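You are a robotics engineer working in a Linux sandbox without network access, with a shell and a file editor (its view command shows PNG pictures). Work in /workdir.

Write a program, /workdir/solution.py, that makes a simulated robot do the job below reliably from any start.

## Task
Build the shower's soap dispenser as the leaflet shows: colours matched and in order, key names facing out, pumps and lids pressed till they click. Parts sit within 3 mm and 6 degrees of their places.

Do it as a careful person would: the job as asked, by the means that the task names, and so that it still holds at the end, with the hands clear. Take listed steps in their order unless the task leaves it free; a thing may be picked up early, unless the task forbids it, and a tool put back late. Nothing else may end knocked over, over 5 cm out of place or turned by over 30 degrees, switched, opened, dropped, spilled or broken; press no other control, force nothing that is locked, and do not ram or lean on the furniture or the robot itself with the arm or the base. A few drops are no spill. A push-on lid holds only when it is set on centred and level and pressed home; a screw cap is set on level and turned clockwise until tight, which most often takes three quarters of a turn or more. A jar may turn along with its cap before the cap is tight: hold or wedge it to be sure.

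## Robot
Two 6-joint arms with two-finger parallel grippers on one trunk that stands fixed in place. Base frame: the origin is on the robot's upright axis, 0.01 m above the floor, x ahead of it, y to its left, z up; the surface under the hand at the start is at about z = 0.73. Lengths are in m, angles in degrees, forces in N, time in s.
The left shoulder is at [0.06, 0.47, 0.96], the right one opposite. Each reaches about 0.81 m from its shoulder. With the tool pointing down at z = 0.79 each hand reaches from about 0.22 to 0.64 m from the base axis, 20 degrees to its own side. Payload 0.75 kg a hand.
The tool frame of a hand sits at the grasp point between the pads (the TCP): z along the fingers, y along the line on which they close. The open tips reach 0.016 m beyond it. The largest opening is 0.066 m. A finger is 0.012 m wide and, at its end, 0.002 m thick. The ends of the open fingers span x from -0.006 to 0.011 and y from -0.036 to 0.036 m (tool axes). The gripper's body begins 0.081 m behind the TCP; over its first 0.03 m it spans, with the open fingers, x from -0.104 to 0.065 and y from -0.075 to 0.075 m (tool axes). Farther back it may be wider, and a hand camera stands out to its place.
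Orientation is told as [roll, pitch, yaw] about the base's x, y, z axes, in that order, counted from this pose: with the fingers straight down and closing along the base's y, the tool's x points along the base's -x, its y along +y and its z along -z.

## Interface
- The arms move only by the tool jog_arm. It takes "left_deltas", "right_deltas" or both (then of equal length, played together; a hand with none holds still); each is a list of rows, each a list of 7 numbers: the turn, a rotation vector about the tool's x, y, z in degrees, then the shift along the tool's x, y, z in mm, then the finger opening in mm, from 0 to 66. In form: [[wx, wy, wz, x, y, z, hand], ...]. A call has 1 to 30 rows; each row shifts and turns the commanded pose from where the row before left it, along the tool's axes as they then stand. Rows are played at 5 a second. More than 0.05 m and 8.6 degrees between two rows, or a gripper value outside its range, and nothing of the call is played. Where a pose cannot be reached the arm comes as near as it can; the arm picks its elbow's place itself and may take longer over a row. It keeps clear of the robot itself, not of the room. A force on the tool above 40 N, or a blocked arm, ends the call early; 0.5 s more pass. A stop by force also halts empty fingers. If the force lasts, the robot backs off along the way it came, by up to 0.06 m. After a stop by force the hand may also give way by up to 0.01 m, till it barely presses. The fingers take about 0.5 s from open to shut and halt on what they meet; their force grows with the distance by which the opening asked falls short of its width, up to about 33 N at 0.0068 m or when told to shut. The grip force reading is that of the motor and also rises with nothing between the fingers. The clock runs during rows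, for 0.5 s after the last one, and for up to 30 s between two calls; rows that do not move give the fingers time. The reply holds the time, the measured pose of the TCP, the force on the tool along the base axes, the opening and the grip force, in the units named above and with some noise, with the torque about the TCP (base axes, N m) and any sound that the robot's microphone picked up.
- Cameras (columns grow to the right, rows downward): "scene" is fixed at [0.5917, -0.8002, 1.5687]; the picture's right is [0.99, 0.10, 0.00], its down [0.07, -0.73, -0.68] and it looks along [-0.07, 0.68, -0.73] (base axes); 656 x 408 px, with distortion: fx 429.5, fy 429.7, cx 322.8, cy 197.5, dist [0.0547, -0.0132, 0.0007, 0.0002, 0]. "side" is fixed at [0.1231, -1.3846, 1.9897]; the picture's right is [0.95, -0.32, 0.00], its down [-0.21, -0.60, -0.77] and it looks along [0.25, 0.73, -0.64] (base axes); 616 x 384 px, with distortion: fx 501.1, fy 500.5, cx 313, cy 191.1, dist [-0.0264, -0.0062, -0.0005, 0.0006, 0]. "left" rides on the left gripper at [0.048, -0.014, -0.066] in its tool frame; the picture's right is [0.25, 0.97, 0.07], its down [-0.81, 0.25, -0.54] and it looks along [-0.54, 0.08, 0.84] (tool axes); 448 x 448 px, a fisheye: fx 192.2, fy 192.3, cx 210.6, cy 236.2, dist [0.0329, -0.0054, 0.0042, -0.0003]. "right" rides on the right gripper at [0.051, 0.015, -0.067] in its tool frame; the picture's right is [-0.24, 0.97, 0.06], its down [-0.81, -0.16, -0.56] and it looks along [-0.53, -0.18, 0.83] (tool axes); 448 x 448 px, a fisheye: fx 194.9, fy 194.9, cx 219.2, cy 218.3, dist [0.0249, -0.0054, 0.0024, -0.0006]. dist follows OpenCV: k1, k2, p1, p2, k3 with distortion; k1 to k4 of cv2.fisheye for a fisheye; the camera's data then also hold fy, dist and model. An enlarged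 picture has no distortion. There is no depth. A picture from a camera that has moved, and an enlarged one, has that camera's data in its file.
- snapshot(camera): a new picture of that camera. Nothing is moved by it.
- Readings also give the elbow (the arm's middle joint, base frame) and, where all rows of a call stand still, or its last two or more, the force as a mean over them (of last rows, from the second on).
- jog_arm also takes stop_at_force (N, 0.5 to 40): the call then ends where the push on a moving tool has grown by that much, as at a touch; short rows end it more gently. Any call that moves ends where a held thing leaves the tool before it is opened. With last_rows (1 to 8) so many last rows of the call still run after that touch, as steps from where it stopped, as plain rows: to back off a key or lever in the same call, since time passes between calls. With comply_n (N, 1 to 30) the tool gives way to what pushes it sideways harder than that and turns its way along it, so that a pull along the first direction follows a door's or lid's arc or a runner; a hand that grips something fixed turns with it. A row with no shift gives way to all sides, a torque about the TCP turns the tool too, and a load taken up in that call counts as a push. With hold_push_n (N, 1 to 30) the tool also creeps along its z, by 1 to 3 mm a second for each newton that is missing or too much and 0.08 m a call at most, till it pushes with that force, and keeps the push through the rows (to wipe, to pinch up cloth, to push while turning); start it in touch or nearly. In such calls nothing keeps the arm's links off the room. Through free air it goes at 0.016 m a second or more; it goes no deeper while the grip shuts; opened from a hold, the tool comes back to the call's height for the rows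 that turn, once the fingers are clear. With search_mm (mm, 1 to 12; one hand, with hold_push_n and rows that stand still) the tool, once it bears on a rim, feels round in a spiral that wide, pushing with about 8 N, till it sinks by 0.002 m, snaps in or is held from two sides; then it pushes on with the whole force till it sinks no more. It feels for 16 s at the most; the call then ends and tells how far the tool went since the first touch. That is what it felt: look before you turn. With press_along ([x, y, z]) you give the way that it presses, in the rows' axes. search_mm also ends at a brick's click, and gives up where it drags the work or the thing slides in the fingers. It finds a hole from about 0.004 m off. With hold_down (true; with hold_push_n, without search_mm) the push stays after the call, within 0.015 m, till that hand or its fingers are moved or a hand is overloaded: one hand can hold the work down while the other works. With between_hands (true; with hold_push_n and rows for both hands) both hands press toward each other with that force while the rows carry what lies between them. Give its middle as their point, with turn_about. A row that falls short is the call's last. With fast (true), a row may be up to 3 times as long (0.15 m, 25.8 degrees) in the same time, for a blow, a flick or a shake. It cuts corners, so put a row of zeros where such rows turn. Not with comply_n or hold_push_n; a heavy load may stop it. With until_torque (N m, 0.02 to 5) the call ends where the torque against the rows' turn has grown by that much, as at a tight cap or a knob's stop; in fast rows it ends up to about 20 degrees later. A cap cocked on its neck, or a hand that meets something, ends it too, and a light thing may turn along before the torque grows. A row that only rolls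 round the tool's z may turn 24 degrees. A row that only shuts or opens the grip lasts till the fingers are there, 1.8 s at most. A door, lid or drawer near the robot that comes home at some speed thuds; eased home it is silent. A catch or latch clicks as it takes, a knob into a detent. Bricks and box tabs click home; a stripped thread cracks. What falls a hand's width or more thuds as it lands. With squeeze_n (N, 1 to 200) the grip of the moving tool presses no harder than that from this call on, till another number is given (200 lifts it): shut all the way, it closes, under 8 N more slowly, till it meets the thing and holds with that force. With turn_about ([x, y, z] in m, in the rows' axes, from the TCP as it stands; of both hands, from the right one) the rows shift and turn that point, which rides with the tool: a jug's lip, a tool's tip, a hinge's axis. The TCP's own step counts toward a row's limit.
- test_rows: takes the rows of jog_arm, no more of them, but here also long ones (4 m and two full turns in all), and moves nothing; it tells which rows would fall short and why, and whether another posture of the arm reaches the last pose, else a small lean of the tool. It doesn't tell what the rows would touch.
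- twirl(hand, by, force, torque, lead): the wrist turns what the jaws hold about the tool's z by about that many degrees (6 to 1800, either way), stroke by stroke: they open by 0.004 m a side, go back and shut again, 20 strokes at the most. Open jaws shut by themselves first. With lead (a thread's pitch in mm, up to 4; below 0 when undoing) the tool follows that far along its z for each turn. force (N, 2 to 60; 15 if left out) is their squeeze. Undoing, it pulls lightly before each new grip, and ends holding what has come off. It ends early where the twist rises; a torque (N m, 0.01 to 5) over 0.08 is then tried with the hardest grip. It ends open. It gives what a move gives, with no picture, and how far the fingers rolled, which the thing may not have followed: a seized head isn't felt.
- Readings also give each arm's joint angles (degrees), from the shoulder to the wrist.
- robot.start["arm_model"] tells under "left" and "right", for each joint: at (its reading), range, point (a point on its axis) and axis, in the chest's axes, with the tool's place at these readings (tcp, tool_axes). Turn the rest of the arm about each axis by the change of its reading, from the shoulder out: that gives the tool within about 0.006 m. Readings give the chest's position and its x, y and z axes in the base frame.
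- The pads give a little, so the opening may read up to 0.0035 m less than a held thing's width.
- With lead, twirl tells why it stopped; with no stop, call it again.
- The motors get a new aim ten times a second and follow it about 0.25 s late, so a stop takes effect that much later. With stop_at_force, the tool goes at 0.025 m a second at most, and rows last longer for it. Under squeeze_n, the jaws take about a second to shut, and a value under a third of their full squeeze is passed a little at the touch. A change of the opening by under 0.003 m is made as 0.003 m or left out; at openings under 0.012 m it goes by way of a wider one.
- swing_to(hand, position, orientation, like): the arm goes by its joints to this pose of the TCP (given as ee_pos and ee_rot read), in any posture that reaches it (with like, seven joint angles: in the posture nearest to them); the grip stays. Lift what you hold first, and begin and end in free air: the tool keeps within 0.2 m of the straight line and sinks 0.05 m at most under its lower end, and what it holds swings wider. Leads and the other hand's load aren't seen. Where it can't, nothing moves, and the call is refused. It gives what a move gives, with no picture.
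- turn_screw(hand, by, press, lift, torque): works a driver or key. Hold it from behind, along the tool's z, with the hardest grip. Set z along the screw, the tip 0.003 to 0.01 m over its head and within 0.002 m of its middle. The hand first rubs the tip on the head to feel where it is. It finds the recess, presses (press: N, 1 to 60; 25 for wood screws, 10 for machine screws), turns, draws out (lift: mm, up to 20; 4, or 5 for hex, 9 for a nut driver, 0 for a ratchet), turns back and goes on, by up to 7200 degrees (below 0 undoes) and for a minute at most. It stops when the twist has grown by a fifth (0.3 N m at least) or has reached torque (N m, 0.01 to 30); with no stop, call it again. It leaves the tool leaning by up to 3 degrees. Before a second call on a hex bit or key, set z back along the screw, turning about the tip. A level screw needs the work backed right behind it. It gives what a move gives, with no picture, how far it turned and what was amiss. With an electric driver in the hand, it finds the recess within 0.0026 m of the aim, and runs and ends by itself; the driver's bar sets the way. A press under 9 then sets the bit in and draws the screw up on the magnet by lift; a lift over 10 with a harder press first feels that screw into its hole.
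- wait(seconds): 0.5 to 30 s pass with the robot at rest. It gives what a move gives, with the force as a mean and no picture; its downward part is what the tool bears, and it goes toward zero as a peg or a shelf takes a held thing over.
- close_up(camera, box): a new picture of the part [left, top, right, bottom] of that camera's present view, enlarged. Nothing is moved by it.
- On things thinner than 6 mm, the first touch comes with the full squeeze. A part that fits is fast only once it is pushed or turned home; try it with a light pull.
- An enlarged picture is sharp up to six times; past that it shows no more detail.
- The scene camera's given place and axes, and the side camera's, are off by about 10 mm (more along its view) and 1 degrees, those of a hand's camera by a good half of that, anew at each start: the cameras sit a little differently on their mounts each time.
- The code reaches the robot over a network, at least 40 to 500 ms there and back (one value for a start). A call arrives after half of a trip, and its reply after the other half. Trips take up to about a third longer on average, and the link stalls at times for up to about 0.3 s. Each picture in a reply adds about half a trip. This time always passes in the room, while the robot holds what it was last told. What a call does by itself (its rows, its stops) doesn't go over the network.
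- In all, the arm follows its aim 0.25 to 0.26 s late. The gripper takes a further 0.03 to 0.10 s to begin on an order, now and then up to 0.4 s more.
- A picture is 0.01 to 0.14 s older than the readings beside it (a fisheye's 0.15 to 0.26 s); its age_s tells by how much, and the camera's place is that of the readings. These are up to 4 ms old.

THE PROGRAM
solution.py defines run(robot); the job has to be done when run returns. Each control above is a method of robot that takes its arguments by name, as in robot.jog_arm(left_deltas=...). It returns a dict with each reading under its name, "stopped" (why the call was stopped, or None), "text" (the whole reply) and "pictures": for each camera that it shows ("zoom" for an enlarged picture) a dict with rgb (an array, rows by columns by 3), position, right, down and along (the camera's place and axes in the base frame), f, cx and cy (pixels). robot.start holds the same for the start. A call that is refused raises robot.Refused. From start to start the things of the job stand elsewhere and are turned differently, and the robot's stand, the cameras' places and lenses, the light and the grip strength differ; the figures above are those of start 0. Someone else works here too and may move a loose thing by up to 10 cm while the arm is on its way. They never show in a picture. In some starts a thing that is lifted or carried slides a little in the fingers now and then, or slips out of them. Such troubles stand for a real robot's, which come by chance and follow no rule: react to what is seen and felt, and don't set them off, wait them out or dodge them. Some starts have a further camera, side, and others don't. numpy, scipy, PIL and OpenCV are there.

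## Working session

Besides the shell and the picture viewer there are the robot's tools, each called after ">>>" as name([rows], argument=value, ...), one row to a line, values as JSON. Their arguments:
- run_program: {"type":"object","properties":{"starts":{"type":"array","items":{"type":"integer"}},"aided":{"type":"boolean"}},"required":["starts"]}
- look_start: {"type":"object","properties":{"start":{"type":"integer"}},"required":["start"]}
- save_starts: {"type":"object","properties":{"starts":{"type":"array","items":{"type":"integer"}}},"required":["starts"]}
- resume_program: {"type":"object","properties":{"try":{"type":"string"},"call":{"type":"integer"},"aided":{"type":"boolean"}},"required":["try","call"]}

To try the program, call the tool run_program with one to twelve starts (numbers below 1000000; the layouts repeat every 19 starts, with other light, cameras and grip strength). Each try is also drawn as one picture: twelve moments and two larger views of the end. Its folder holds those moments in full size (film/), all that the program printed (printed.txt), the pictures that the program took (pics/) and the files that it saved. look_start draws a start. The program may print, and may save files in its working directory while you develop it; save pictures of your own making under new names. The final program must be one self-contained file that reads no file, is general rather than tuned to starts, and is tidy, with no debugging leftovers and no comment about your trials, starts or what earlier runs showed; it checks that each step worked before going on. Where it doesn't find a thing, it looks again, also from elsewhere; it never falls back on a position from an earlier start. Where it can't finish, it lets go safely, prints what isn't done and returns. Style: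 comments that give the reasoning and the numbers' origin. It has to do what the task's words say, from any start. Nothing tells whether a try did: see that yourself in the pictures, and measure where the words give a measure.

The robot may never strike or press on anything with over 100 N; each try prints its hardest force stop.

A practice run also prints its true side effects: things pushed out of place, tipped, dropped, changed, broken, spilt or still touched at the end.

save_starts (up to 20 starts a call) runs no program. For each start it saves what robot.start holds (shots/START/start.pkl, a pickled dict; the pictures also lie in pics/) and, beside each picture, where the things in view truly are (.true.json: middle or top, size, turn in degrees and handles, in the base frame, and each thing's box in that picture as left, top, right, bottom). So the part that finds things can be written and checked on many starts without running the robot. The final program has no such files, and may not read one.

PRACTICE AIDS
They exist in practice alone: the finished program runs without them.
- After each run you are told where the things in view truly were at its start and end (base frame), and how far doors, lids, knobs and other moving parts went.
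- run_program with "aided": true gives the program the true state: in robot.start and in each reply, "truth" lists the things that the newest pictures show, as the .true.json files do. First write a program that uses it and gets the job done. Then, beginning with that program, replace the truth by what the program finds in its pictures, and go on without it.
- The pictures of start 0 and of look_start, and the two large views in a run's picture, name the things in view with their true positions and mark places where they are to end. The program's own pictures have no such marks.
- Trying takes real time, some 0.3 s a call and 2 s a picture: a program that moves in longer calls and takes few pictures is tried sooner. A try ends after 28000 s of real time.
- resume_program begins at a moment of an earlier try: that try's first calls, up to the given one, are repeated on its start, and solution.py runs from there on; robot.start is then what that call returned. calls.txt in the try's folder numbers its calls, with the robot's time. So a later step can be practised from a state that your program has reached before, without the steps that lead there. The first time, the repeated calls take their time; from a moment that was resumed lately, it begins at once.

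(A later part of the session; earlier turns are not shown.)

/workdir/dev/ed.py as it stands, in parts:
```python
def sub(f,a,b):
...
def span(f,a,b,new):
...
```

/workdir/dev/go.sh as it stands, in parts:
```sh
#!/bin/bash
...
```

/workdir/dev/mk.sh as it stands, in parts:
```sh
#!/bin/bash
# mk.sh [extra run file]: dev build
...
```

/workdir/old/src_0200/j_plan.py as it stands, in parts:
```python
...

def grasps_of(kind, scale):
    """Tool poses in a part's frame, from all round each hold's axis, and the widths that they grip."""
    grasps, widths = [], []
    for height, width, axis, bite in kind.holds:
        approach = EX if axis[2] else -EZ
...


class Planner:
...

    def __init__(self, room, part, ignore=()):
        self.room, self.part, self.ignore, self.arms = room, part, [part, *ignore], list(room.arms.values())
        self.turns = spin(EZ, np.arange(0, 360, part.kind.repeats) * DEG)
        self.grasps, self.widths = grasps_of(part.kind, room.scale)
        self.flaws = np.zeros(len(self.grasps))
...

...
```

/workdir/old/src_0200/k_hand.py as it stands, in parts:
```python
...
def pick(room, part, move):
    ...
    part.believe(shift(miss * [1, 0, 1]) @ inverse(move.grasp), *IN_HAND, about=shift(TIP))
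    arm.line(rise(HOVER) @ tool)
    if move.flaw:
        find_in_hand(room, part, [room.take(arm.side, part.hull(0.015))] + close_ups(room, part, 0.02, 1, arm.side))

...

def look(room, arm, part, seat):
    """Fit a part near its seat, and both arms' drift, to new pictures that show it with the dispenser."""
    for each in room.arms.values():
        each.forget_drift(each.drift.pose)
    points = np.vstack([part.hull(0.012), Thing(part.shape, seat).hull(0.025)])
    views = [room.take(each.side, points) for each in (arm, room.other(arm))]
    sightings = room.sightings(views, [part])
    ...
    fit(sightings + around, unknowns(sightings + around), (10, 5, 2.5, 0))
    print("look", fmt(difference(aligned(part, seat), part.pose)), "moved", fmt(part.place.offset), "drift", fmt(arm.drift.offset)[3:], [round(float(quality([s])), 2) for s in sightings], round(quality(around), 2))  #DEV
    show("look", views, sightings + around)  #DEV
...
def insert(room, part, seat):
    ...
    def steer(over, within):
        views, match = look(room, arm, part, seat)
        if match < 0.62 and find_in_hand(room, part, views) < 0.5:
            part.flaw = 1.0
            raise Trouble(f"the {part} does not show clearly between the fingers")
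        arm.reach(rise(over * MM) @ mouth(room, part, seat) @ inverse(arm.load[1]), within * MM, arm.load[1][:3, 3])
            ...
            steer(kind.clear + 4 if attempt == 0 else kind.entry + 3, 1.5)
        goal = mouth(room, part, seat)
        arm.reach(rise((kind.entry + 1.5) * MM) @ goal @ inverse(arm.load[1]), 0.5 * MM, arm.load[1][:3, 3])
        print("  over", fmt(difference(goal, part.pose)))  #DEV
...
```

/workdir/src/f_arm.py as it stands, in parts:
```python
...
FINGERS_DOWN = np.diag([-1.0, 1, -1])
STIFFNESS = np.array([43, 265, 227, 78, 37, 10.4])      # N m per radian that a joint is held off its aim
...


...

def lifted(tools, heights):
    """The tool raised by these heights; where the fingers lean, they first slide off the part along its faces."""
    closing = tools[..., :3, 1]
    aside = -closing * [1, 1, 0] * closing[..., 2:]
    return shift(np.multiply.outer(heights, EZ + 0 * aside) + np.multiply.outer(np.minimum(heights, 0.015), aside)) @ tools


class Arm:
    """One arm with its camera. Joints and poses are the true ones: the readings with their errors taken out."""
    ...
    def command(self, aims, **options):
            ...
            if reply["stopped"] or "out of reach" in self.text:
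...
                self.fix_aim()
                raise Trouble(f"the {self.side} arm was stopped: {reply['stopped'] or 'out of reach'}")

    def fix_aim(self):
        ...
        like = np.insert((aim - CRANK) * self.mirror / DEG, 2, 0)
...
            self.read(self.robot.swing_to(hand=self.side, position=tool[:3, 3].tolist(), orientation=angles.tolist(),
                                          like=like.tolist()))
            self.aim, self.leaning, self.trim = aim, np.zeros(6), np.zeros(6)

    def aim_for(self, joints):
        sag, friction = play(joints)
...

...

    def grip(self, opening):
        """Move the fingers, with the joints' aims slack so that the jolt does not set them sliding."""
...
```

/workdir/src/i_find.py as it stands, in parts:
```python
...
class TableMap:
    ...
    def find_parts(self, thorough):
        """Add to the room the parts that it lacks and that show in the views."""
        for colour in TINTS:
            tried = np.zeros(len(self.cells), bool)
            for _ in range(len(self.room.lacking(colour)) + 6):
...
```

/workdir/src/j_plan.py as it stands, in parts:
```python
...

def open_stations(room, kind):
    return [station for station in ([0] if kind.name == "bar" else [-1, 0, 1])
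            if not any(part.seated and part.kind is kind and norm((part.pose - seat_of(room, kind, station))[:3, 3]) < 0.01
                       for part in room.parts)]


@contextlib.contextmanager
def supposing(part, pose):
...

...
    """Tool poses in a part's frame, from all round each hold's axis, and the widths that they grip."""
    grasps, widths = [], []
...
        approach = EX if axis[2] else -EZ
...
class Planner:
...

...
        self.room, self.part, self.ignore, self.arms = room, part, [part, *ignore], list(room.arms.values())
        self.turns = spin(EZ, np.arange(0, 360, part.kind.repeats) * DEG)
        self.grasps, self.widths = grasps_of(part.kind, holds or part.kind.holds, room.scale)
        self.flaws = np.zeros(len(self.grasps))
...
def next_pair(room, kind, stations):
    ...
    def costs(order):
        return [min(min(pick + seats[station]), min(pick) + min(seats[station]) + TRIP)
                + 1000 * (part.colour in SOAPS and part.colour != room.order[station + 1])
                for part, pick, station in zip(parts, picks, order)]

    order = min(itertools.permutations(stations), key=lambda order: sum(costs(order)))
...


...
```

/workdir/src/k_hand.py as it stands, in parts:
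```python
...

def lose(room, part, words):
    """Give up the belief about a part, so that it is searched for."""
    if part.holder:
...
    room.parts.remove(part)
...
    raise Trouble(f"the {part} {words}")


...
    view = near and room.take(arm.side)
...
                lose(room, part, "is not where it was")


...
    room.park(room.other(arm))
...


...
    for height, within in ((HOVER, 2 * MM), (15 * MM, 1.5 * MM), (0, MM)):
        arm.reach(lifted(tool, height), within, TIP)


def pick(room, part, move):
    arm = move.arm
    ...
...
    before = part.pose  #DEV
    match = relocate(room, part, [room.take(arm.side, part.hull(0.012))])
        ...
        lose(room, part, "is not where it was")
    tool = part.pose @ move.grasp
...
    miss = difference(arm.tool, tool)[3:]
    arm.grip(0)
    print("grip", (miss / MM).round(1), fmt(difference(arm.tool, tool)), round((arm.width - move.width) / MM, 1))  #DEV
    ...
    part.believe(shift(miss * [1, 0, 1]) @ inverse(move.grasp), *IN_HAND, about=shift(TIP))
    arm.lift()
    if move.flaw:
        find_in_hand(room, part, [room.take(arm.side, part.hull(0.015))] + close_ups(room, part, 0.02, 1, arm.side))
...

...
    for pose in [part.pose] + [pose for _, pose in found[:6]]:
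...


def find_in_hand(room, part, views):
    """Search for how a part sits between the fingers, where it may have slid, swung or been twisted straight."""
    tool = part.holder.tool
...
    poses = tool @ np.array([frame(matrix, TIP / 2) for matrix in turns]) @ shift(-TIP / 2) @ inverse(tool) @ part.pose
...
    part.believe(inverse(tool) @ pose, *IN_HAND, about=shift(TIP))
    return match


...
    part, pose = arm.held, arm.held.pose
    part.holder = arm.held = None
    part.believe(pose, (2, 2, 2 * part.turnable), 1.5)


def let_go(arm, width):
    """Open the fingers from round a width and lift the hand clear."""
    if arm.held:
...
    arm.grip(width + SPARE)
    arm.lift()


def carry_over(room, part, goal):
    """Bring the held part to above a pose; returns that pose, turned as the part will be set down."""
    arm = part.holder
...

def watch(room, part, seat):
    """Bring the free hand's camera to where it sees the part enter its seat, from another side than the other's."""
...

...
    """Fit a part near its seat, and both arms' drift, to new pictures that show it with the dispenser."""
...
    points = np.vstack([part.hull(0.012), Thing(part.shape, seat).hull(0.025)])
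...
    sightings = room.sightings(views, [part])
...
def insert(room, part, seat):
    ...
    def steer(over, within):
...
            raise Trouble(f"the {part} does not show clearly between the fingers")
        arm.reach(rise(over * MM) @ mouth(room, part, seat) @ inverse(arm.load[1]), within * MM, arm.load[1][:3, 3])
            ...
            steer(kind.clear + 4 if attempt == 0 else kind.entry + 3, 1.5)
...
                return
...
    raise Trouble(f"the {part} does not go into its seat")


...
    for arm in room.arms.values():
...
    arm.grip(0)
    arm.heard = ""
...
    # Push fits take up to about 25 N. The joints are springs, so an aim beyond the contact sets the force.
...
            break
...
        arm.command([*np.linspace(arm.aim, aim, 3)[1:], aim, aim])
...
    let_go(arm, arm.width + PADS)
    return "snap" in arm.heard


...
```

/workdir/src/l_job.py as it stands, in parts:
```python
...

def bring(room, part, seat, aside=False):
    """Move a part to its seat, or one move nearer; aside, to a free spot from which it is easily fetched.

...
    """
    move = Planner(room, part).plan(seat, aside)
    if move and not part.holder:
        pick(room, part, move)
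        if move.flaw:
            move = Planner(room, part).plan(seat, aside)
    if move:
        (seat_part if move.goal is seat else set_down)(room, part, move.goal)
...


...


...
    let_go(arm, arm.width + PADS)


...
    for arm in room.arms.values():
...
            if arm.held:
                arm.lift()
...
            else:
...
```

```bash
cd /workdir && cat > /tmp/e.py <<'E'
import sys; sys.path.insert(0,'dev')
from ed import *
sub('src/f_arm.py','''                self.fix_aim()
''','''                self.aim = self.reading + play(self.reading)[0]
                self.fix_aim()
''')
span('src/f_arm.py','        self.read(self.robot.swing_to','    def aim_for','''        with contextlib.suppress(self.robot.Refused):
            self.read(self.robot.swing_to(hand=self.side, position=tool[:3, 3].tolist(), orientation=angles.tolist(),
                                          like=like.tolist()))
            self.aim, self.leaning, self.trim = aim, np.zeros(6), np.zeros(6)

''')
sub('src/f_arm.py','''    def grip(self, opening):''','''    def lift(self):
        """Raise the hand clear of where it has gripped or set down, as far as the arm reaches."""
        path = self.solve(lifted(self.tool, np.linspace(0, HOVER, 7)))
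        self.follow(path[:1 + np.cumprod(self.margin(path[1:]) > -5).sum()])

    def grip(self, opening):''')
sub('src/f_arm.py','''class Arm:''','''def lifted(tools, heights):
    """The tool raised by these heights; where the fingers lean, they first slide off the part along its faces."""
    closing = tools[..., :3, 1]
    aside = -closing * [1, 1, 0] * closing[..., 2:]
    return shift(np.multiply.outer(heights, EZ + 0 * aside) + np.multiply.outer(np.minimum(heights, 0.015), aside)) @ tools


class Arm:''')
sub('src/f_arm.py','''held off its aim
''','''held off its aim
HOVER = 45 * MM                                         # the hand comes down and leaves straight over this height
''')
span('src/j_plan.py','def lifted(','@contextlib','')
sub('src/j_plan.py','HOVER = 45 * MM         # the hand comes down and leaves straight over this height\n','')
sub('src/j_plan.py','def grasps_of(kind, scale):','def grasps_of(kind, holds, scale):')
sub('src/j_plan.py','for height, width, axis, bite in kind.holds:','for height, width, axis, bite in holds:')
sub('src/j_plan.py','def __init__(self, room, part, ignore=()):','def __init__(self, room, part, ignore=(), holds=None):')
sub('src/j_plan.py','grasps_of(part.kind, room.scale)','grasps_of(part.kind, holds or part.kind.holds, room.scale)')
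sub('src/j_plan.py','''@contextlib''','''def open_stations(room, kind):
    return [station for station in ([0] if kind.name == "bar" else [-1, 0, 1])
            if not any(part.seated and part.kind is kind and norm((part.pose - seat_of(room, kind, station))[:3, 3]) < 0.01
                       for part in room.parts)]


@contextlib''')
sub('src/j_plan.py','''                + 1000 * (part.colour in SOAPS and part.colour != room.order[station + 1])
''','''                + 1000 * (part.colour in SOAPS and part.colour != room.order[station + 1])
''')
sub('src/j_plan.py','''    order = min(itertools.permutations(stations), key=lambda order: sum(costs(order)))
    return max(zip(parts, order), key=lambda pair: min(seats[pair[1]]))
''','''    order = min(itertools.permutations(stations), key=lambda order: sum(costs(order)))
    # A part that has stayed on the dispenser after a setback would be in the others' way.
    return max(zip(parts, order), key=lambda pair: (pair[0].hull(0.0)[:, 2].min() > room.table + 0.02, min(seats[pair[1]])))
''')
# ---- hand
span('src/k_hand.py','def lose(','def check_neighbours','''def lose(room, part, words):
    """Give up the belief about a part, so that it is searched for."""
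    if part.holder:
        release(part.holder)
    room.parts.remove(part)
    room.lost.append(part)
    raise Trouble(f"the {part} {words}")


''')
span('src/k_hand.py','def check_neighbours','    before = part.pose  #DEV','''def check_neighbours(room, arm, place):
    """See that the loose parts round a place have not been moved, since the hand has to pass between them."""
    near = [part for part in room.loose if not part.holder and norm(part.middle - place) < 0.2]
    view = near and room.take(arm.side)
    for part in near:
        if Sighting(view, part, room.things).detail.sum() > 20 and agreement(room, part, [view]) < 0.35:
            views = close_ups(room, part, 0.015)
            if views and relocate(room, part, views) < 0.45:
                lose(room, part, "is not where it was")


def come_down(room, arm, tool):
    """Bring the hand to hover over a pose, with a look at the table before it comes down among the parts."""
    hover = arm.solve(lifted(tool, HOVER))
    room.park(room.other(arm))
    room.travel(arm, room.raised(arm, hover))
    if arm.tool[2, 3] > tool[2, 3] + HOVER + 8 * MM:
        check_neighbours(room, arm, tool[:3, 3])
        room.travel(arm, hover)


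def pick(room, part, move):
    arm = move.arm
    arm.opening = min(move.width + SPARE, WIDEST)
    come_down(room, arm, part.pose @ move.grasp)
''')
sub('src/k_hand.py','''    tool = part.pose @ move.grasp
    for height, within in ((HOVER, 2 * MM), (15 * MM, 1.5 * MM), (0, MM)):
        arm.reach(lifted(tool, height), within, TIP)
    miss''','''    tool = part.pose @ move.grasp
    close_in(arm, tool)
    miss''')
sub('src/k_hand.py','''def pick(room''','''def close_in(arm, tool):
    for height, within in ((HOVER, 2 * MM), (15 * MM, 1.5 * MM), (0, MM)):
        arm.reach(lifted(tool, height), within, TIP)


def pick(room''')
sub('src/k_hand.py','    arm.line(rise(HOVER) @ tool)\n','    arm.lift()\n')
span('src/k_hand.py','def find_in_hand(','def watch(','''def best_fit(room, part, views, poses, offsets, step):
    """Try a part where it is thought to be and in these poses, shifted; returns the best match and its pose."""
    found, fitted = sweep(views, part.shape, poses, offsets, step, room.but(part)), []
    for pose in [part.pose] + [pose for _, pose in found[:6]]:
        copy = Thing(part.shape, pose, 6, 3)
        sightings = [Sighting(view, copy, room.but(part)) for view in views]
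        fit(sightings, [copy.place], (12, 6, 3, 0))
        fitted.append((quality(sightings), copy.pose))
    print("best fit", part, np.round([entry[0] for entry in fitted], 2), fmt(difference(part.pose, max(fitted, key=lambda entry: entry[0])[1])))  #DEV
    show("best", views, [Sighting(view, Thing(part.shape, max(fitted, key=lambda entry: entry[0])[1]), room.but(part)) for view in views])  #DEV
    return max(fitted, key=lambda entry: entry[0])


def find_in_hand(room, part, views):
    """Search for how a part sits between the fingers, where it may have slid, swung or been twisted straight."""
    tool = part.holder.tool
    turns = [turn(vector * DEG) for vector in room.random.normal(0, 12 if part.flaw else (4, 12, 4), (100, 3))]
    poses = tool @ np.array([frame(matrix, TIP / 2) for matrix in turns]) @ shift(-TIP / 2) @ inverse(tool) @ part.pose
    match, pose = best_fit(room, part, views, poses, lattice(0.012, 1.5 * MM, tool[:3, 0], tool[:3, 2]), 1.5 * MM)
    part.believe(inverse(tool) @ pose, *IN_HAND, about=shift(TIP))
    return match


def release(arm):
    """Think of the held part as standing where it is now."""
    part, pose = arm.held, arm.held.pose
    part.holder = arm.held = None
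    part.believe(pose, (2, 2, 2 * part.turnable), 1.5)


def let_go(arm, width):
    """Open the fingers from round a width and lift the hand clear."""
    if arm.held:
        release(arm)
    arm.grip(width + SPARE)
    arm.lift()


def carry_over(room, part, goal):
    """Bring the held part to above a pose; returns that pose, turned as the part will be set down."""
    arm = part.holder
    tool = Planner(room, part).stances(arm, goal)[1][-1]
    come_down(room, arm, tool)
    return tool @ arm.load[1]


def lower(arm, tool, end, newtons):
    """Lower the hand to a height over a pose, in steps so short that it pushes with about that force at most.

    Returns the height at which it came to rest.
    """
    give = (jacobian(arm.joints)[5] ** 2 / STIFFNESS).sum()     # m per N
    step = max(newtons * give, 2.5 * MM)                        # shorter steps get lost in the joints' friction
    while True:
        before = (arm.tool - tool)[2, 3]
        arm.line(rise(max(before - step, end)) @ tool, 2 * MM, free=False)
        now = (arm.tool - tool)[2, 3]
        print("  lower", fmt(difference(tool @ (arm.load or [0, np.eye(4)])[1], arm.tool @ (arm.load or [0, np.eye(4)])[1])), arm.force)  #DEV
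        if now < end + MM or before - now < 0.3 * step:
            return now


def set_down(room, part, goal):
    arm, goal = part.holder, carry_over(room, part, goal)
    find_in_hand(room, part, [room.take(arm.side, part.hull(0.012))])
    tool = goal @ inverse(arm.load[1])
    arm.reach(rise(5 * MM) @ tool, 2 * MM)
    lower(arm, tool, -6 * MM, 4)
    let_go(arm, arm.width + PADS)
    if relocate(room, part, [room.take(arm.side, part.hull(0.012))]) < 0.55:
        lose(room, part, "did not stay where it was set down")


# ---------------------------------------------------------------- seating a part

''')
span('src/k_hand.py','        goal = mouth(room, part, seat)\n',None,'''        tool = mouth(room, part, seat) @ inverse(arm.load[1])
        arm.reach(rise((kind.entry + 1.5) * MM) @ tool, 0.5 * MM, arm.load[1][:3, 3])
        print("  over", fmt(difference(tool @ arm.load[1], part.pose)))  #DEV
        if lower(arm, tool, (kind.entry - 6) * MM, 4 + attempt / 3) < (kind.entry - 4) * MM:
            if lower(arm, tool, -2 * MM, 9) < 3.5 * MM:
                return
        arm.line(rise((kind.entry + 3) * MM) @ tool, 3 * MM, free=False)
    raise Trouble(f"the {part} does not go into its seat")


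def press_home(room, part):
    """Press a part straight down with the fingertips, ever harder, until it clicks; returns whether it did."""
    planner, choices = Planner(room, part, holds=[part.kind.press]), []
    for arm in room.arms.values():
        costs, tools = planner.stances(arm, part.pose)
        costs += 10 * (1 + tools[:, 2, 2]) + 3 * norm(arm.tool[:3, 3] - part.middle)
        choices.append((costs.min(), arm, tools[costs.argmin()]))
    cost, arm, tool = min(choices, key=lambda choice: choice[0])
    if cost > HOPELESS:
        raise Trouble(f"no hand can reach the {part} to press it")
    arm.opening = planner.widths[0] + SPARE
    come_down(room, arm, tool)
    look(room, [arm], part, part.pose)
    close_in(arm, tool)
    arm.grip(0)
    arm.heard = ""
    lower(arm, tool, -0.01, 4)
    # Push fits take up to about 25 N. The joints are springs, so an aim beyond the contact sets the force.
    for newtons in range(10, 44, 4):
        height = (arm.tool - tool)[2, 3]
        if "snap" in arm.heard or arm.force[2] > 32 or height < -0.011:
            break
        aim = arm.aim_for(arm.solve(rise(height) @ tool)) - newtons * jacobian(arm.joints, TIP)[5] / STIFFNESS
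        arm.command([*np.linspace(arm.aim, aim, 3)[1:], aim, aim])
        print("  press", newtons, arm.force, ((carry(arm.tool, TIP) - carry(tool, TIP)) / MM).round(1), arm.heard)  #DEV
    arm.command(np.linspace(arm.aim, arm.aim_for(arm.joints), 5)[1:])
    let_go(arm, arm.width + PADS)
    return "snap" in arm.heard


def check_seat(room, part, seat, highest):
    """See that a part sits in its seat, at most so high above it, and a key with its name to the front."""
    views, match = look(room, room.arms.values(), part, seat)
    if match < 0.55:
        lose(room, part, "does not show in its seat")
    if part.kind.name == "key" and name_side(room, part, views) < -0.25:
        part.believe(part.pose @ spin(EZ, np.pi))
    error = difference(aligned(part, seat), part.pose)
    print("sits", part, fmt(error))  #DEV
    if norm(error[:3]) > 5 * DEG or norm(error[3:5]) > 2.7 * MM or error[5] > highest:
        raise Trouble(f"the {part} sits {norm(error[3:]) / MM:.1f} mm and {norm(error[:3]) / DEG:.0f} degrees off")


def seat_part(room, part, seat):
    arm = part.holder
    watch(room, part, carry_over(room, part, seat))
    insert(room, part, seat)
    let_go(arm, arm.width + PADS)
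    check_seat(room, part, seat, (3.5 if part.kind.press else 2) * MM)
    if part.kind.press:
        # Before its click a part stands over a millimetre higher.
        if not press_home(room, part):
            check_seat(room, part, seat, 0.4 * MM)
        part.believe(mouth(room, part, seat))
    part.believe(part.pose, *(((0.5, 0.5, 0), (0.5, 0.5, 0)) if part.kind.name == "tank" else ()))
    part.seated = True
''')
sub('src/k_hand.py','def look(room, arm, part, seat):','def look(room, arms, part, seat):')
sub('src/k_hand.py','''    for each in room.arms.values():
        each.forget_drift(each.drift.pose)
''','''    for arm in arms:
        arm.forget_drift(arm.drift.pose)
''')
sub('src/k_hand.py','views = [room.take(each.side, points) for each in (arm, room.other(arm))]','views = [room.take(arm.side, points) for arm in arms]')
sub('src/k_hand.py',' "drift", fmt(arm.drift.offset)[3:],','')
sub('src/k_hand.py','''        views, match = look(room, arm, part, seat)
        if match < 0.62 and find_in_hand(room, part, views) < 0.5:
            part.flaw = 1.0
''','''        views, match = look(room, room.arms.values(), part, seat)
        if match < 0.7 and find_in_hand(room, part, views) < 0.5:
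''')
# ---- search
span('src/i_find.py','''    for colour in TINTS:
        for kind in room.lacking(colour):''',None,'')
# ---- job
span('src/l_job.py','def bring(',None,'''def bring(room, part, seat, aside=False):
    """Move a part to its seat, or one move nearer; aside, to a free spot from which it is easily fetched.

    Returns whether there was a way to do so.
    """
    move = Planner(room, part).plan(seat, aside)
    if move and not part.holder:
        pick(room, part, move)
        if move.flaw:
            move = Planner(room, part).plan(seat, aside)
    if move:
        (seat_part if move.goal is seat else set_down)(room, part, move.goal)
    elif part.holder:
        put_back(part.holder)
        lose(room, part, "could not be carried anywhere in that grip")
    return bool(move)


def put_aside(room, part):
    station = room.order.index(part.colour) - 1 if part.colour in SOAPS else 0
    bring(room, part, seat_of(room, part.kind, station), aside=True)


def put_back(arm):
    """Set the held part down on whatever is under it."""
    with contextlib.suppress(Trouble):
        lower(arm, arm.tool, -0.3, 4)
    let_go(arm, arm.width + PADS)


def free_hands(room):
    """After a setback: open the fingers, lift them clear and put down what they still hold."""
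    for arm in room.arms.values():
        if arm.opening == 0:
            arm.read(room.robot.wait(seconds=1))
            if arm.held and arm.width < 4 * MM:
                lose(room, arm.held, "has slipped out of the fingers")
            if arm.held:
                arm.lift()
                put_aside(room, arm.held)
            else:
                let_go(arm, arm.width + PADS)


def find_on_dispenser(room, part):
    """Look for a lost part in and on the seat that it was last seen over."""
    for seat in [seat_of(room, part.kind, station) for station in open_stations(room, part.kind)]:
        if norm((part.pose - seat)[:2, 3]) < 0.035:
            part.believe(aligned(part, seat))
            room.park_both()
            for arm in room.arms.values():
                own_side = unit(arm.shoulder[:3, 3] - seat[:3, 3] + 0.2 * EZ)
                room.look_from_best(arm, part.hull(0.01)[::30], (0.2, 0.38), lambda rays: rays @ own_side)
            views = [room.take(side, part.hull(0.035)) for side in room.arms]
            turns = [frame(turn(vector * DEG), part.middle) for vector in room.random.normal(0, 12, (150, 3))]
            poses = rise(room.random.uniform(0, part.kind.clear + 8, 150) * MM) @ turns @ shift(-part.middle) @ part.pose
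            match, pose = best_fit(room, part, views, poses, lattice(0.015, 2.5 * MM), 2.5 * MM)
            if match > 0.62:
                part.believe(pose)
                room.parts.append(part)


def recover(room, kind):
    """Free the hands, and find again what has been lost or is needed now."""
    free_hands(room)
    if room.lost or not any(part.kind is kind for part in room.loose):
        views = []
        while room.lost:
            part = room.lost.pop()
            views.append(overlook(room, np.r_[part.middle[:2], room.table + 0.05]))
            find_on_dispenser(room, part)
        room.park_both()
        search(room, views)
    if not any(part.kind is kind for part in room.loose):
        raise Trouble(f"no further {kind.name} is to be seen")


def fit_next(room, kind):
    """Bring one more part of this kind into its seat."""
    part, station = next_pair(room, kind, open_stations(room, kind))
    seat = seat_of(room, kind, station)
    for other in in_the_way(room, part, seat):
        put_aside(room, other)
    for _ in range(6):
        if not bring(room, part, seat) or part.seated:
            break
    if not part.seated:
        raise Trouble(f"no way was found to bring the {part} to its seat")


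def build(room):
    """Do the leaflet's steps in their order; give up after eight setbacks in a row."""
    for kind in KINDS:
        setbacks = 0
        while open_stations(room, kind):
            keep(room, room.robot)  #DEV
            try:
                recover(room, kind)
                fit_next(room, kind)
                setbacks = 0
            except Trouble as trouble:
                print("! Setback:", trouble, room.robot.n)  #DEV
                setbacks += 1
                if setbacks == 8:
                    raise


def run(robot):
    room = Room(robot)
    try:
        survey(room)
        build(room)
        print("Done: the dispenser is built.")
    except (Trouble, robot.Refused) as trouble:
        left = [kind.name for kind in KINDS if not room.order or open_stations(room, kind)]
        print(f"Not done, since {trouble}. Steps left: {', '.join(left)}.")
    for step in (free_hands, free_hands, Room.park_both):
        with contextlib.suppress(Trouble, robot.Refused):
            step(room)
    keep(room, room.robot)  #DEV
''')
E
python3 /tmp/e.py; dev/mk.sh; sed -n '/def route/,/def raised/p' src/g_room.py
```

```text
    def route(self, arm, ends, room):
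        """Rows between two postures that keep `room` from all things, but for the way out of and into tight ends."""
        end_gaps, end_places = self.gaps(arm, ends), arm.tool_at(ends)[:, :3, 3]
        # The hand does not dip on its way, and a load stays over the table, where it can be found if it slips out.
        least = np.minimum(end_places.min(0) - 0.02, [0.3 if arm.held else -1, -1, self.table + TALLEST])

        def needed(postures):
            places = arm.tool_at(postures)[:, :3, 3]
            gaps = np.minimum(room, (end_gaps - 1.5 * MM + cdist(places, end_places) * room / 0.15).min(1))
            return np.where((places > least).all(1), gaps, np.inf)

        rows = self.leg(arm, *ends, needed)
        if rows is not None:
            return list(rows)
        # Stopovers: postures between the ends, drawn up and back and jumbled, and straight above the ends.
        between = ends[0] + self.random.uniform(-0.3, 1.3, (160, 1)).clip(0, 1) * (ends[1] - ends[0])
        jumble = self.random.normal([0, -22, 5, 0, 0, 0], [12, 15, 20, 20, 20, 20], (160, 6)) * DEG
        above = arm.solve(rise([[0.02], [0.04], [0.08], [0.12], [0.18]]) @ arm.tool_at(ends)).reshape(-1, 6)
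        stops = np.vstack([above, between + jumble * self.random.uniform(0.1, 1.5, (160, 1))])
        stops = np.vstack([ends, stops[(arm.margin(stops) > 0) & (self.gaps(arm, stops) > needed(stops))]])
        levers = stops * [0.5, 0.5, 0.4, 0.15, 0.2, 0.1]       # about how far each joint swings the hand
        lengths, legs = cdist(levers, levers) + 0.02, {}
        while len(legs) < 400:
            before = dijkstra(lengths, indices=1, return_predecessors=True)[1]
            if before[0] < 0:
                break
            here, rows = 0, []
            while here != 1:
                pair = here, before[here]
                if pair not in legs:
                    legs[pair] = self.leg(arm, *stops[list(pair)], needed)
                if legs[pair] is None:
                    lengths[pair] = lengths[pair[::-1]] = np.inf
                    break
                here = pair[1]
                rows.extend(legs[pair])
            else:
                return rows
        return None

    def raised(self, arm, joints):
```

```bash
cd /workdir && cat > /tmp/e.py <<'E'
import sys; sys.path.insert(0,'dev')
from ed import *
sub('src/k_hand.py','''    views, match = look(room, room.arms.values(), part, seat)
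    if match < 0.55:''','''    part.believe(part.pose, (2, 2, 2 * part.turnable), 1.5)
    views, match = look(room, room.arms.values(), part, seat)
    part.believe(part.pose)
    if match < 0.55:''')
sub('src/k_hand.py','''    part.believe(pose, (2, 2, 2 * part.turnable), 1.5)


def let_go''','''    part.believe(pose)


def let_go''')
E
python3 /tmp/e.py
cat > dev/x5.py <<'E'
def survey(room):
    r=restore(open('/workdir/dev/state.txt').read().strip(),room.robot)
    for arm in r.arms.values(): arm.heard=""
    room.__dict__.update(r.__dict__)
E
cat dev/x5.py - > dev/x6.py <<'E'
_fit_next=fit_next
def fit_next(room,kind):
    _fit_next(room,kind); keep(room,room.robot); raise room.robot.Refused("test over")
E
dev/go.sh 020_start5 128 dev/x6.py
```

```text
/workdir/runs/020_start5/state_128.z
```

>>> resume_program(try="020_start5", call=128, aided=true)

```text
start 5: the program crashed; ended at 330 s after 0 calls; force stops 0; side effects: none; picture: runs/026_start5/film.png
truly, at the start (base frame, m): check valve middle [0.653, -0.195, 0.746], turned 71.0 degrees; green push key middle [0.639, 0.208, 0.753], turned -112.0 degrees; green soap tank middle [0.557, 0.016, 0.779], turned -36.0 degrees; filling strainer middle [0.446, 0.178, 0.752], turned -45.0 degrees; check valve middle [0.358, -0.35, 0.746], turned 84.0 degrees; orange push key middle [0.605, -0.476, 0.753], turned 63.0 degrees; orange soap tank middle [0.339, 0.161, 0.779], turned 83.0 degrees; filling strainer middle [0.61, -0.049, 0.752], turned -67.0 degrees; check valve middle [0.516, 0.139, 0.746], turned -59.0 degrees; purple push key middle [0.492, -0.533, 0.753], turned 121.0 degrees; purple soap tank middle [0.497, 0.388, 0.779], turned -78.0 degrees; filling strainer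 middle [0.614, -0.142, 0.752], turned 172.0 degrees; lock bar middle [0.33, -0.012, 0.741], turned -115.0 degrees; soap pump middle [0.287, 0.293, 0.753], turned -121.0 degrees; green tank lid middle [0.412, -0.49, 0.748], turned 169.0 degrees; soap pump middle [0.435, -0.43, 0.753], turned 170.0 degrees
truly, at the end (base frame, m): check valve middle [0.653, -0.195, 0.746], turned 71.0 degrees; green push key middle [0.639, 0.208, 0.753], turned -112.0 degrees; green soap tank middle [0.557, 0.016, 0.779], turned -36.0 degrees; filling strainer middle [0.446, 0.178, 0.752], turned -45.0 degrees; check valve middle [0.358, -0.35, 0.746], turned 84.0 degrees; orange push key middle [0.605, -0.476, 0.753], turned 63.0 degrees; orange soap tank middle [0.339, 0.161, 0.779], turned 83.0 degrees; filling strainer middle [0.61, -0.049, 0.752], turned -67.0 degrees; check valve middle [0.516, 0.139, 0.746], turned -59.0 degrees; purple push key middle [0.492, -0.533, 0.753], turned 121.0 degrees; purple soap tank middle [0.497, 0.388, 0.779], turned -78.0 degrees; filling strainer middle [0.614, -0.142, 0.752], turned 172.0 degrees; lock bar middle [0.33, -0.012, 0.741], turned -115.0 degrees; soap pump middle [0.287, 0.293, 0.753], turned -121.0 degrees; green tank lid middle [0.412, -0.49, 0.748], turned 169.0 degrees; soap pump middle [0.435, -0.43, 0.753], turned 170.0 degrees
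calls 0 wall 0 in calls 0 cpu 0 clock 0 MB 92
Traceback (most recent call last):
  File "solution.py", line 2117, in run
    try: _run(r)
         ~~~~^^^
  File "solution.py", line 2047, in run
    room = Room(robot)
  File "solution.py", line 895, in __init__
    self.arms = {side: Arm(robot, side) for side in ("left", "right")}
                       ~~~^^^^^^^^^^^^^
  File "solution.py", line 724, in __init__
    told = inverse(self.shoulder @ link_poses(self.reading)[-1]) @ View(robot.start["pictures"][side]).pose
                                                                        ~~~~~~~~~~~~~~~~~~~~~~~^^^^^^
KeyError: 'left'
```

```bash
cd /workdir && cat > dev/x5.py <<'E'
def _init(room,robot):
    r=restore(open('/workdir/dev/state.txt').read().strip(),robot)
    for arm in r.arms.values(): arm.heard=""
    room.lost=[]; room.__dict__.update(r.__dict__)
Room.__init__=_init
def survey(room): pass
E
cat dev/x5.py - > dev/x6.py <<'E'
_fit_next=fit_next
def fit_next(room,kind):
    _fit_next(room,kind); keep(room,room.robot); raise room.robot.Refused("test over")
E
dev/go.sh 020_start5 128 dev/x6.py
```

```text
/workdir/runs/020_start5/state_128.z
```

>>> resume_program(try="020_start5", call=128, aided=true)

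```text
start 5: the program ran to its end; ended at 475 s after 70 calls; force stops 0; side effects: none; picture: runs/027_start5/film.png
truly, at the start (base frame, m): check valve middle [0.653, -0.195, 0.746], turned 71.0 degrees; green push key middle [0.639, 0.208, 0.753], turned -112.0 degrees; green soap tank middle [0.557, 0.016, 0.779], turned -36.0 degrees; filling strainer middle [0.446, 0.178, 0.752], turned -45.0 degrees; check valve middle [0.358, -0.35, 0.746], turned 84.0 degrees; orange push key middle [0.605, -0.476, 0.753], turned 63.0 degrees; orange soap tank middle [0.339, 0.161, 0.779], turned 83.0 degrees; filling strainer middle [0.61, -0.049, 0.752], turned -67.0 degrees; check valve middle [0.516, 0.139, 0.746], turned -59.0 degrees; purple push key middle [0.492, -0.533, 0.753], turned 121.0 degrees; purple soap tank middle [0.497, 0.388, 0.779], turned -78.0 degrees; filling strainer middle [0.614, -0.142, 0.752], turned 172.0 degrees; lock bar middle [0.33, -0.012, 0.741], turned -115.0 degrees; soap pump middle [0.287, 0.293, 0.753], turned -121.0 degrees; green tank lid middle [0.412, -0.49, 0.748], turned 169.0 degrees; soap pump middle [0.435, -0.43, 0.753], turned 170.0 degrees
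truly, at the end (base frame, m): check valve middle [0.653, -0.195, 0.746], turned 71.0 degrees; green push key middle [0.639, 0.208, 0.753], turned -112.0 degrees; green soap tank middle [0.557, 0.016, 0.779], turned -36.0 degrees; filling strainer middle [0.446, 0.178, 0.752], turned -45.0 degrees; check valve middle [0.358, -0.35, 0.746], turned 84.0 degrees; orange push key middle [0.605, -0.476, 0.753], turned 63.0 degrees; orange soap tank middle [0.339, 0.161, 0.779], turned 83.0 degrees; filling strainer middle [0.61, -0.049, 0.752], turned -67.0 degrees; check valve middle [0.516, 0.139, 0.746], turned -59.0 degrees; purple push key middle [0.492, -0.533, 0.753], turned 121.0 degrees; purple soap tank middle [0.497, 0.388, 0.779], turned -78.0 degrees; filling strainer middle [0.614, -0.142, 0.752], turned 172.0 degrees; lock bar middle [0.33, -0.012, 0.741], turned -115.0 degrees; soap pump middle [0.287, 0.293, 0.753], turned -121.0 degrees; green tank lid middle [0.412, -0.49, 0.748], turned 169.0 degrees; soap pump middle [0.477, -0.142, 0.791], turned 165.0 degrees
Not done, since test over. Steps left: pump, valve, key, tank, strainer, lid, bar.
calls 198 wall 95 in calls 91 cpu 4 clock 475 MB 184
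```

```bash
cd /workdir && cat runs/027_start5/out.txt | cut -c1-150 | sed 's/  */ /g' | head -40
```

```text
128 plan grey pump 5.2 moves 1 right grip 30 [1. 2.1]
134 grey pump found [0.1 0.4 0. 0.9 1.1 0.9] 0.92
139 grip [0.1 0.1 0.3] [-0.2 0.1 0. 0. 0.1 0.2] -1.6
152 look [ 0.7 -0.4 -0. 0.4 -0. 46.5] moved [-0. 0.1 0.2 -0.3 0.3 0.3] [0.89, 0.83] 0.92
155 look [ 0.1 0. -0. 1.1 0.6 20. ] moved [ 0. 0.1 0. -0.3 0.2 0.3] [0.85, 0.86] 0.93
159 over [ 0.1 0.2 0.2 0.3 0.3 18.2]
160 lower [-0.3 -0.4 0. 1. -0.8 15. ] [-7. -7.5 6.4]
161 lower [-0.4 -0.3 -0.1 0.8 -0.8 15.1] [-7. -8.1 5.3]
168 over [-0.1 -0.2 -0.3 0.3 -0.5 19.1]
169 lower [-0.3 0.1 0.3 0.3 0.3 12.7] [1.9 0.1 2.1]
170 lower [ 0.1 0.1 0.3 0.2 -0. 10.7] [-3.9 -5.5 2.3]
171 lower [-0.3 0.2 -0. 0.5 -0.4 1.2] [-3.9 -4.6 5.8]
172 lower [-0.4 0.3 0.2 0.5 -0.4 1.2] [-0.8 1.8 6.2]
176 look [ 0.3 -0.6 -0. 0.6 0. 1.2] moved [ 1. 0.4 0. -0.2 -0.2 0.1] [0.82, 0.85] 0.92
176 sits grey pump [ 0.3 -0.6 -0. 0.6 0. 1.2]
184 look [-0. -0. -0. 0. 0. 0.] moved [0. 0. 0. 0. 0. 0.] [0.91] 0.86
189 lower [-0.2 0.3 0. 0.5 -0. 2.9] [-7.5 -6.8 6.3]
190 press 10 [ 2.5 1.9 14.4] [ 0.3 -1.2 -3.2] 
191 press 14 [ 2.5 1.2 18.9] [ 0.2 -1.2 -3.2] 
192 TEXT heard: snap
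192 press 18 [-3.3 -1.8 22.8] [ 0.1 -1.4 -4. ] heard: snap
195 Not done, since test over. Steps left: pump, valve, key, tank, strainer, lid, bar.
198 calls 198 wall 95 in calls 91 cpu 4 clock 475 MB 184
```

```bash
cd /workdir && dev/mk.sh; df -h /workdir | tail -1; du -sh runs
```

```text
/dev/vda        252G  4.2G   77G   6% /
2.6G	runs
```

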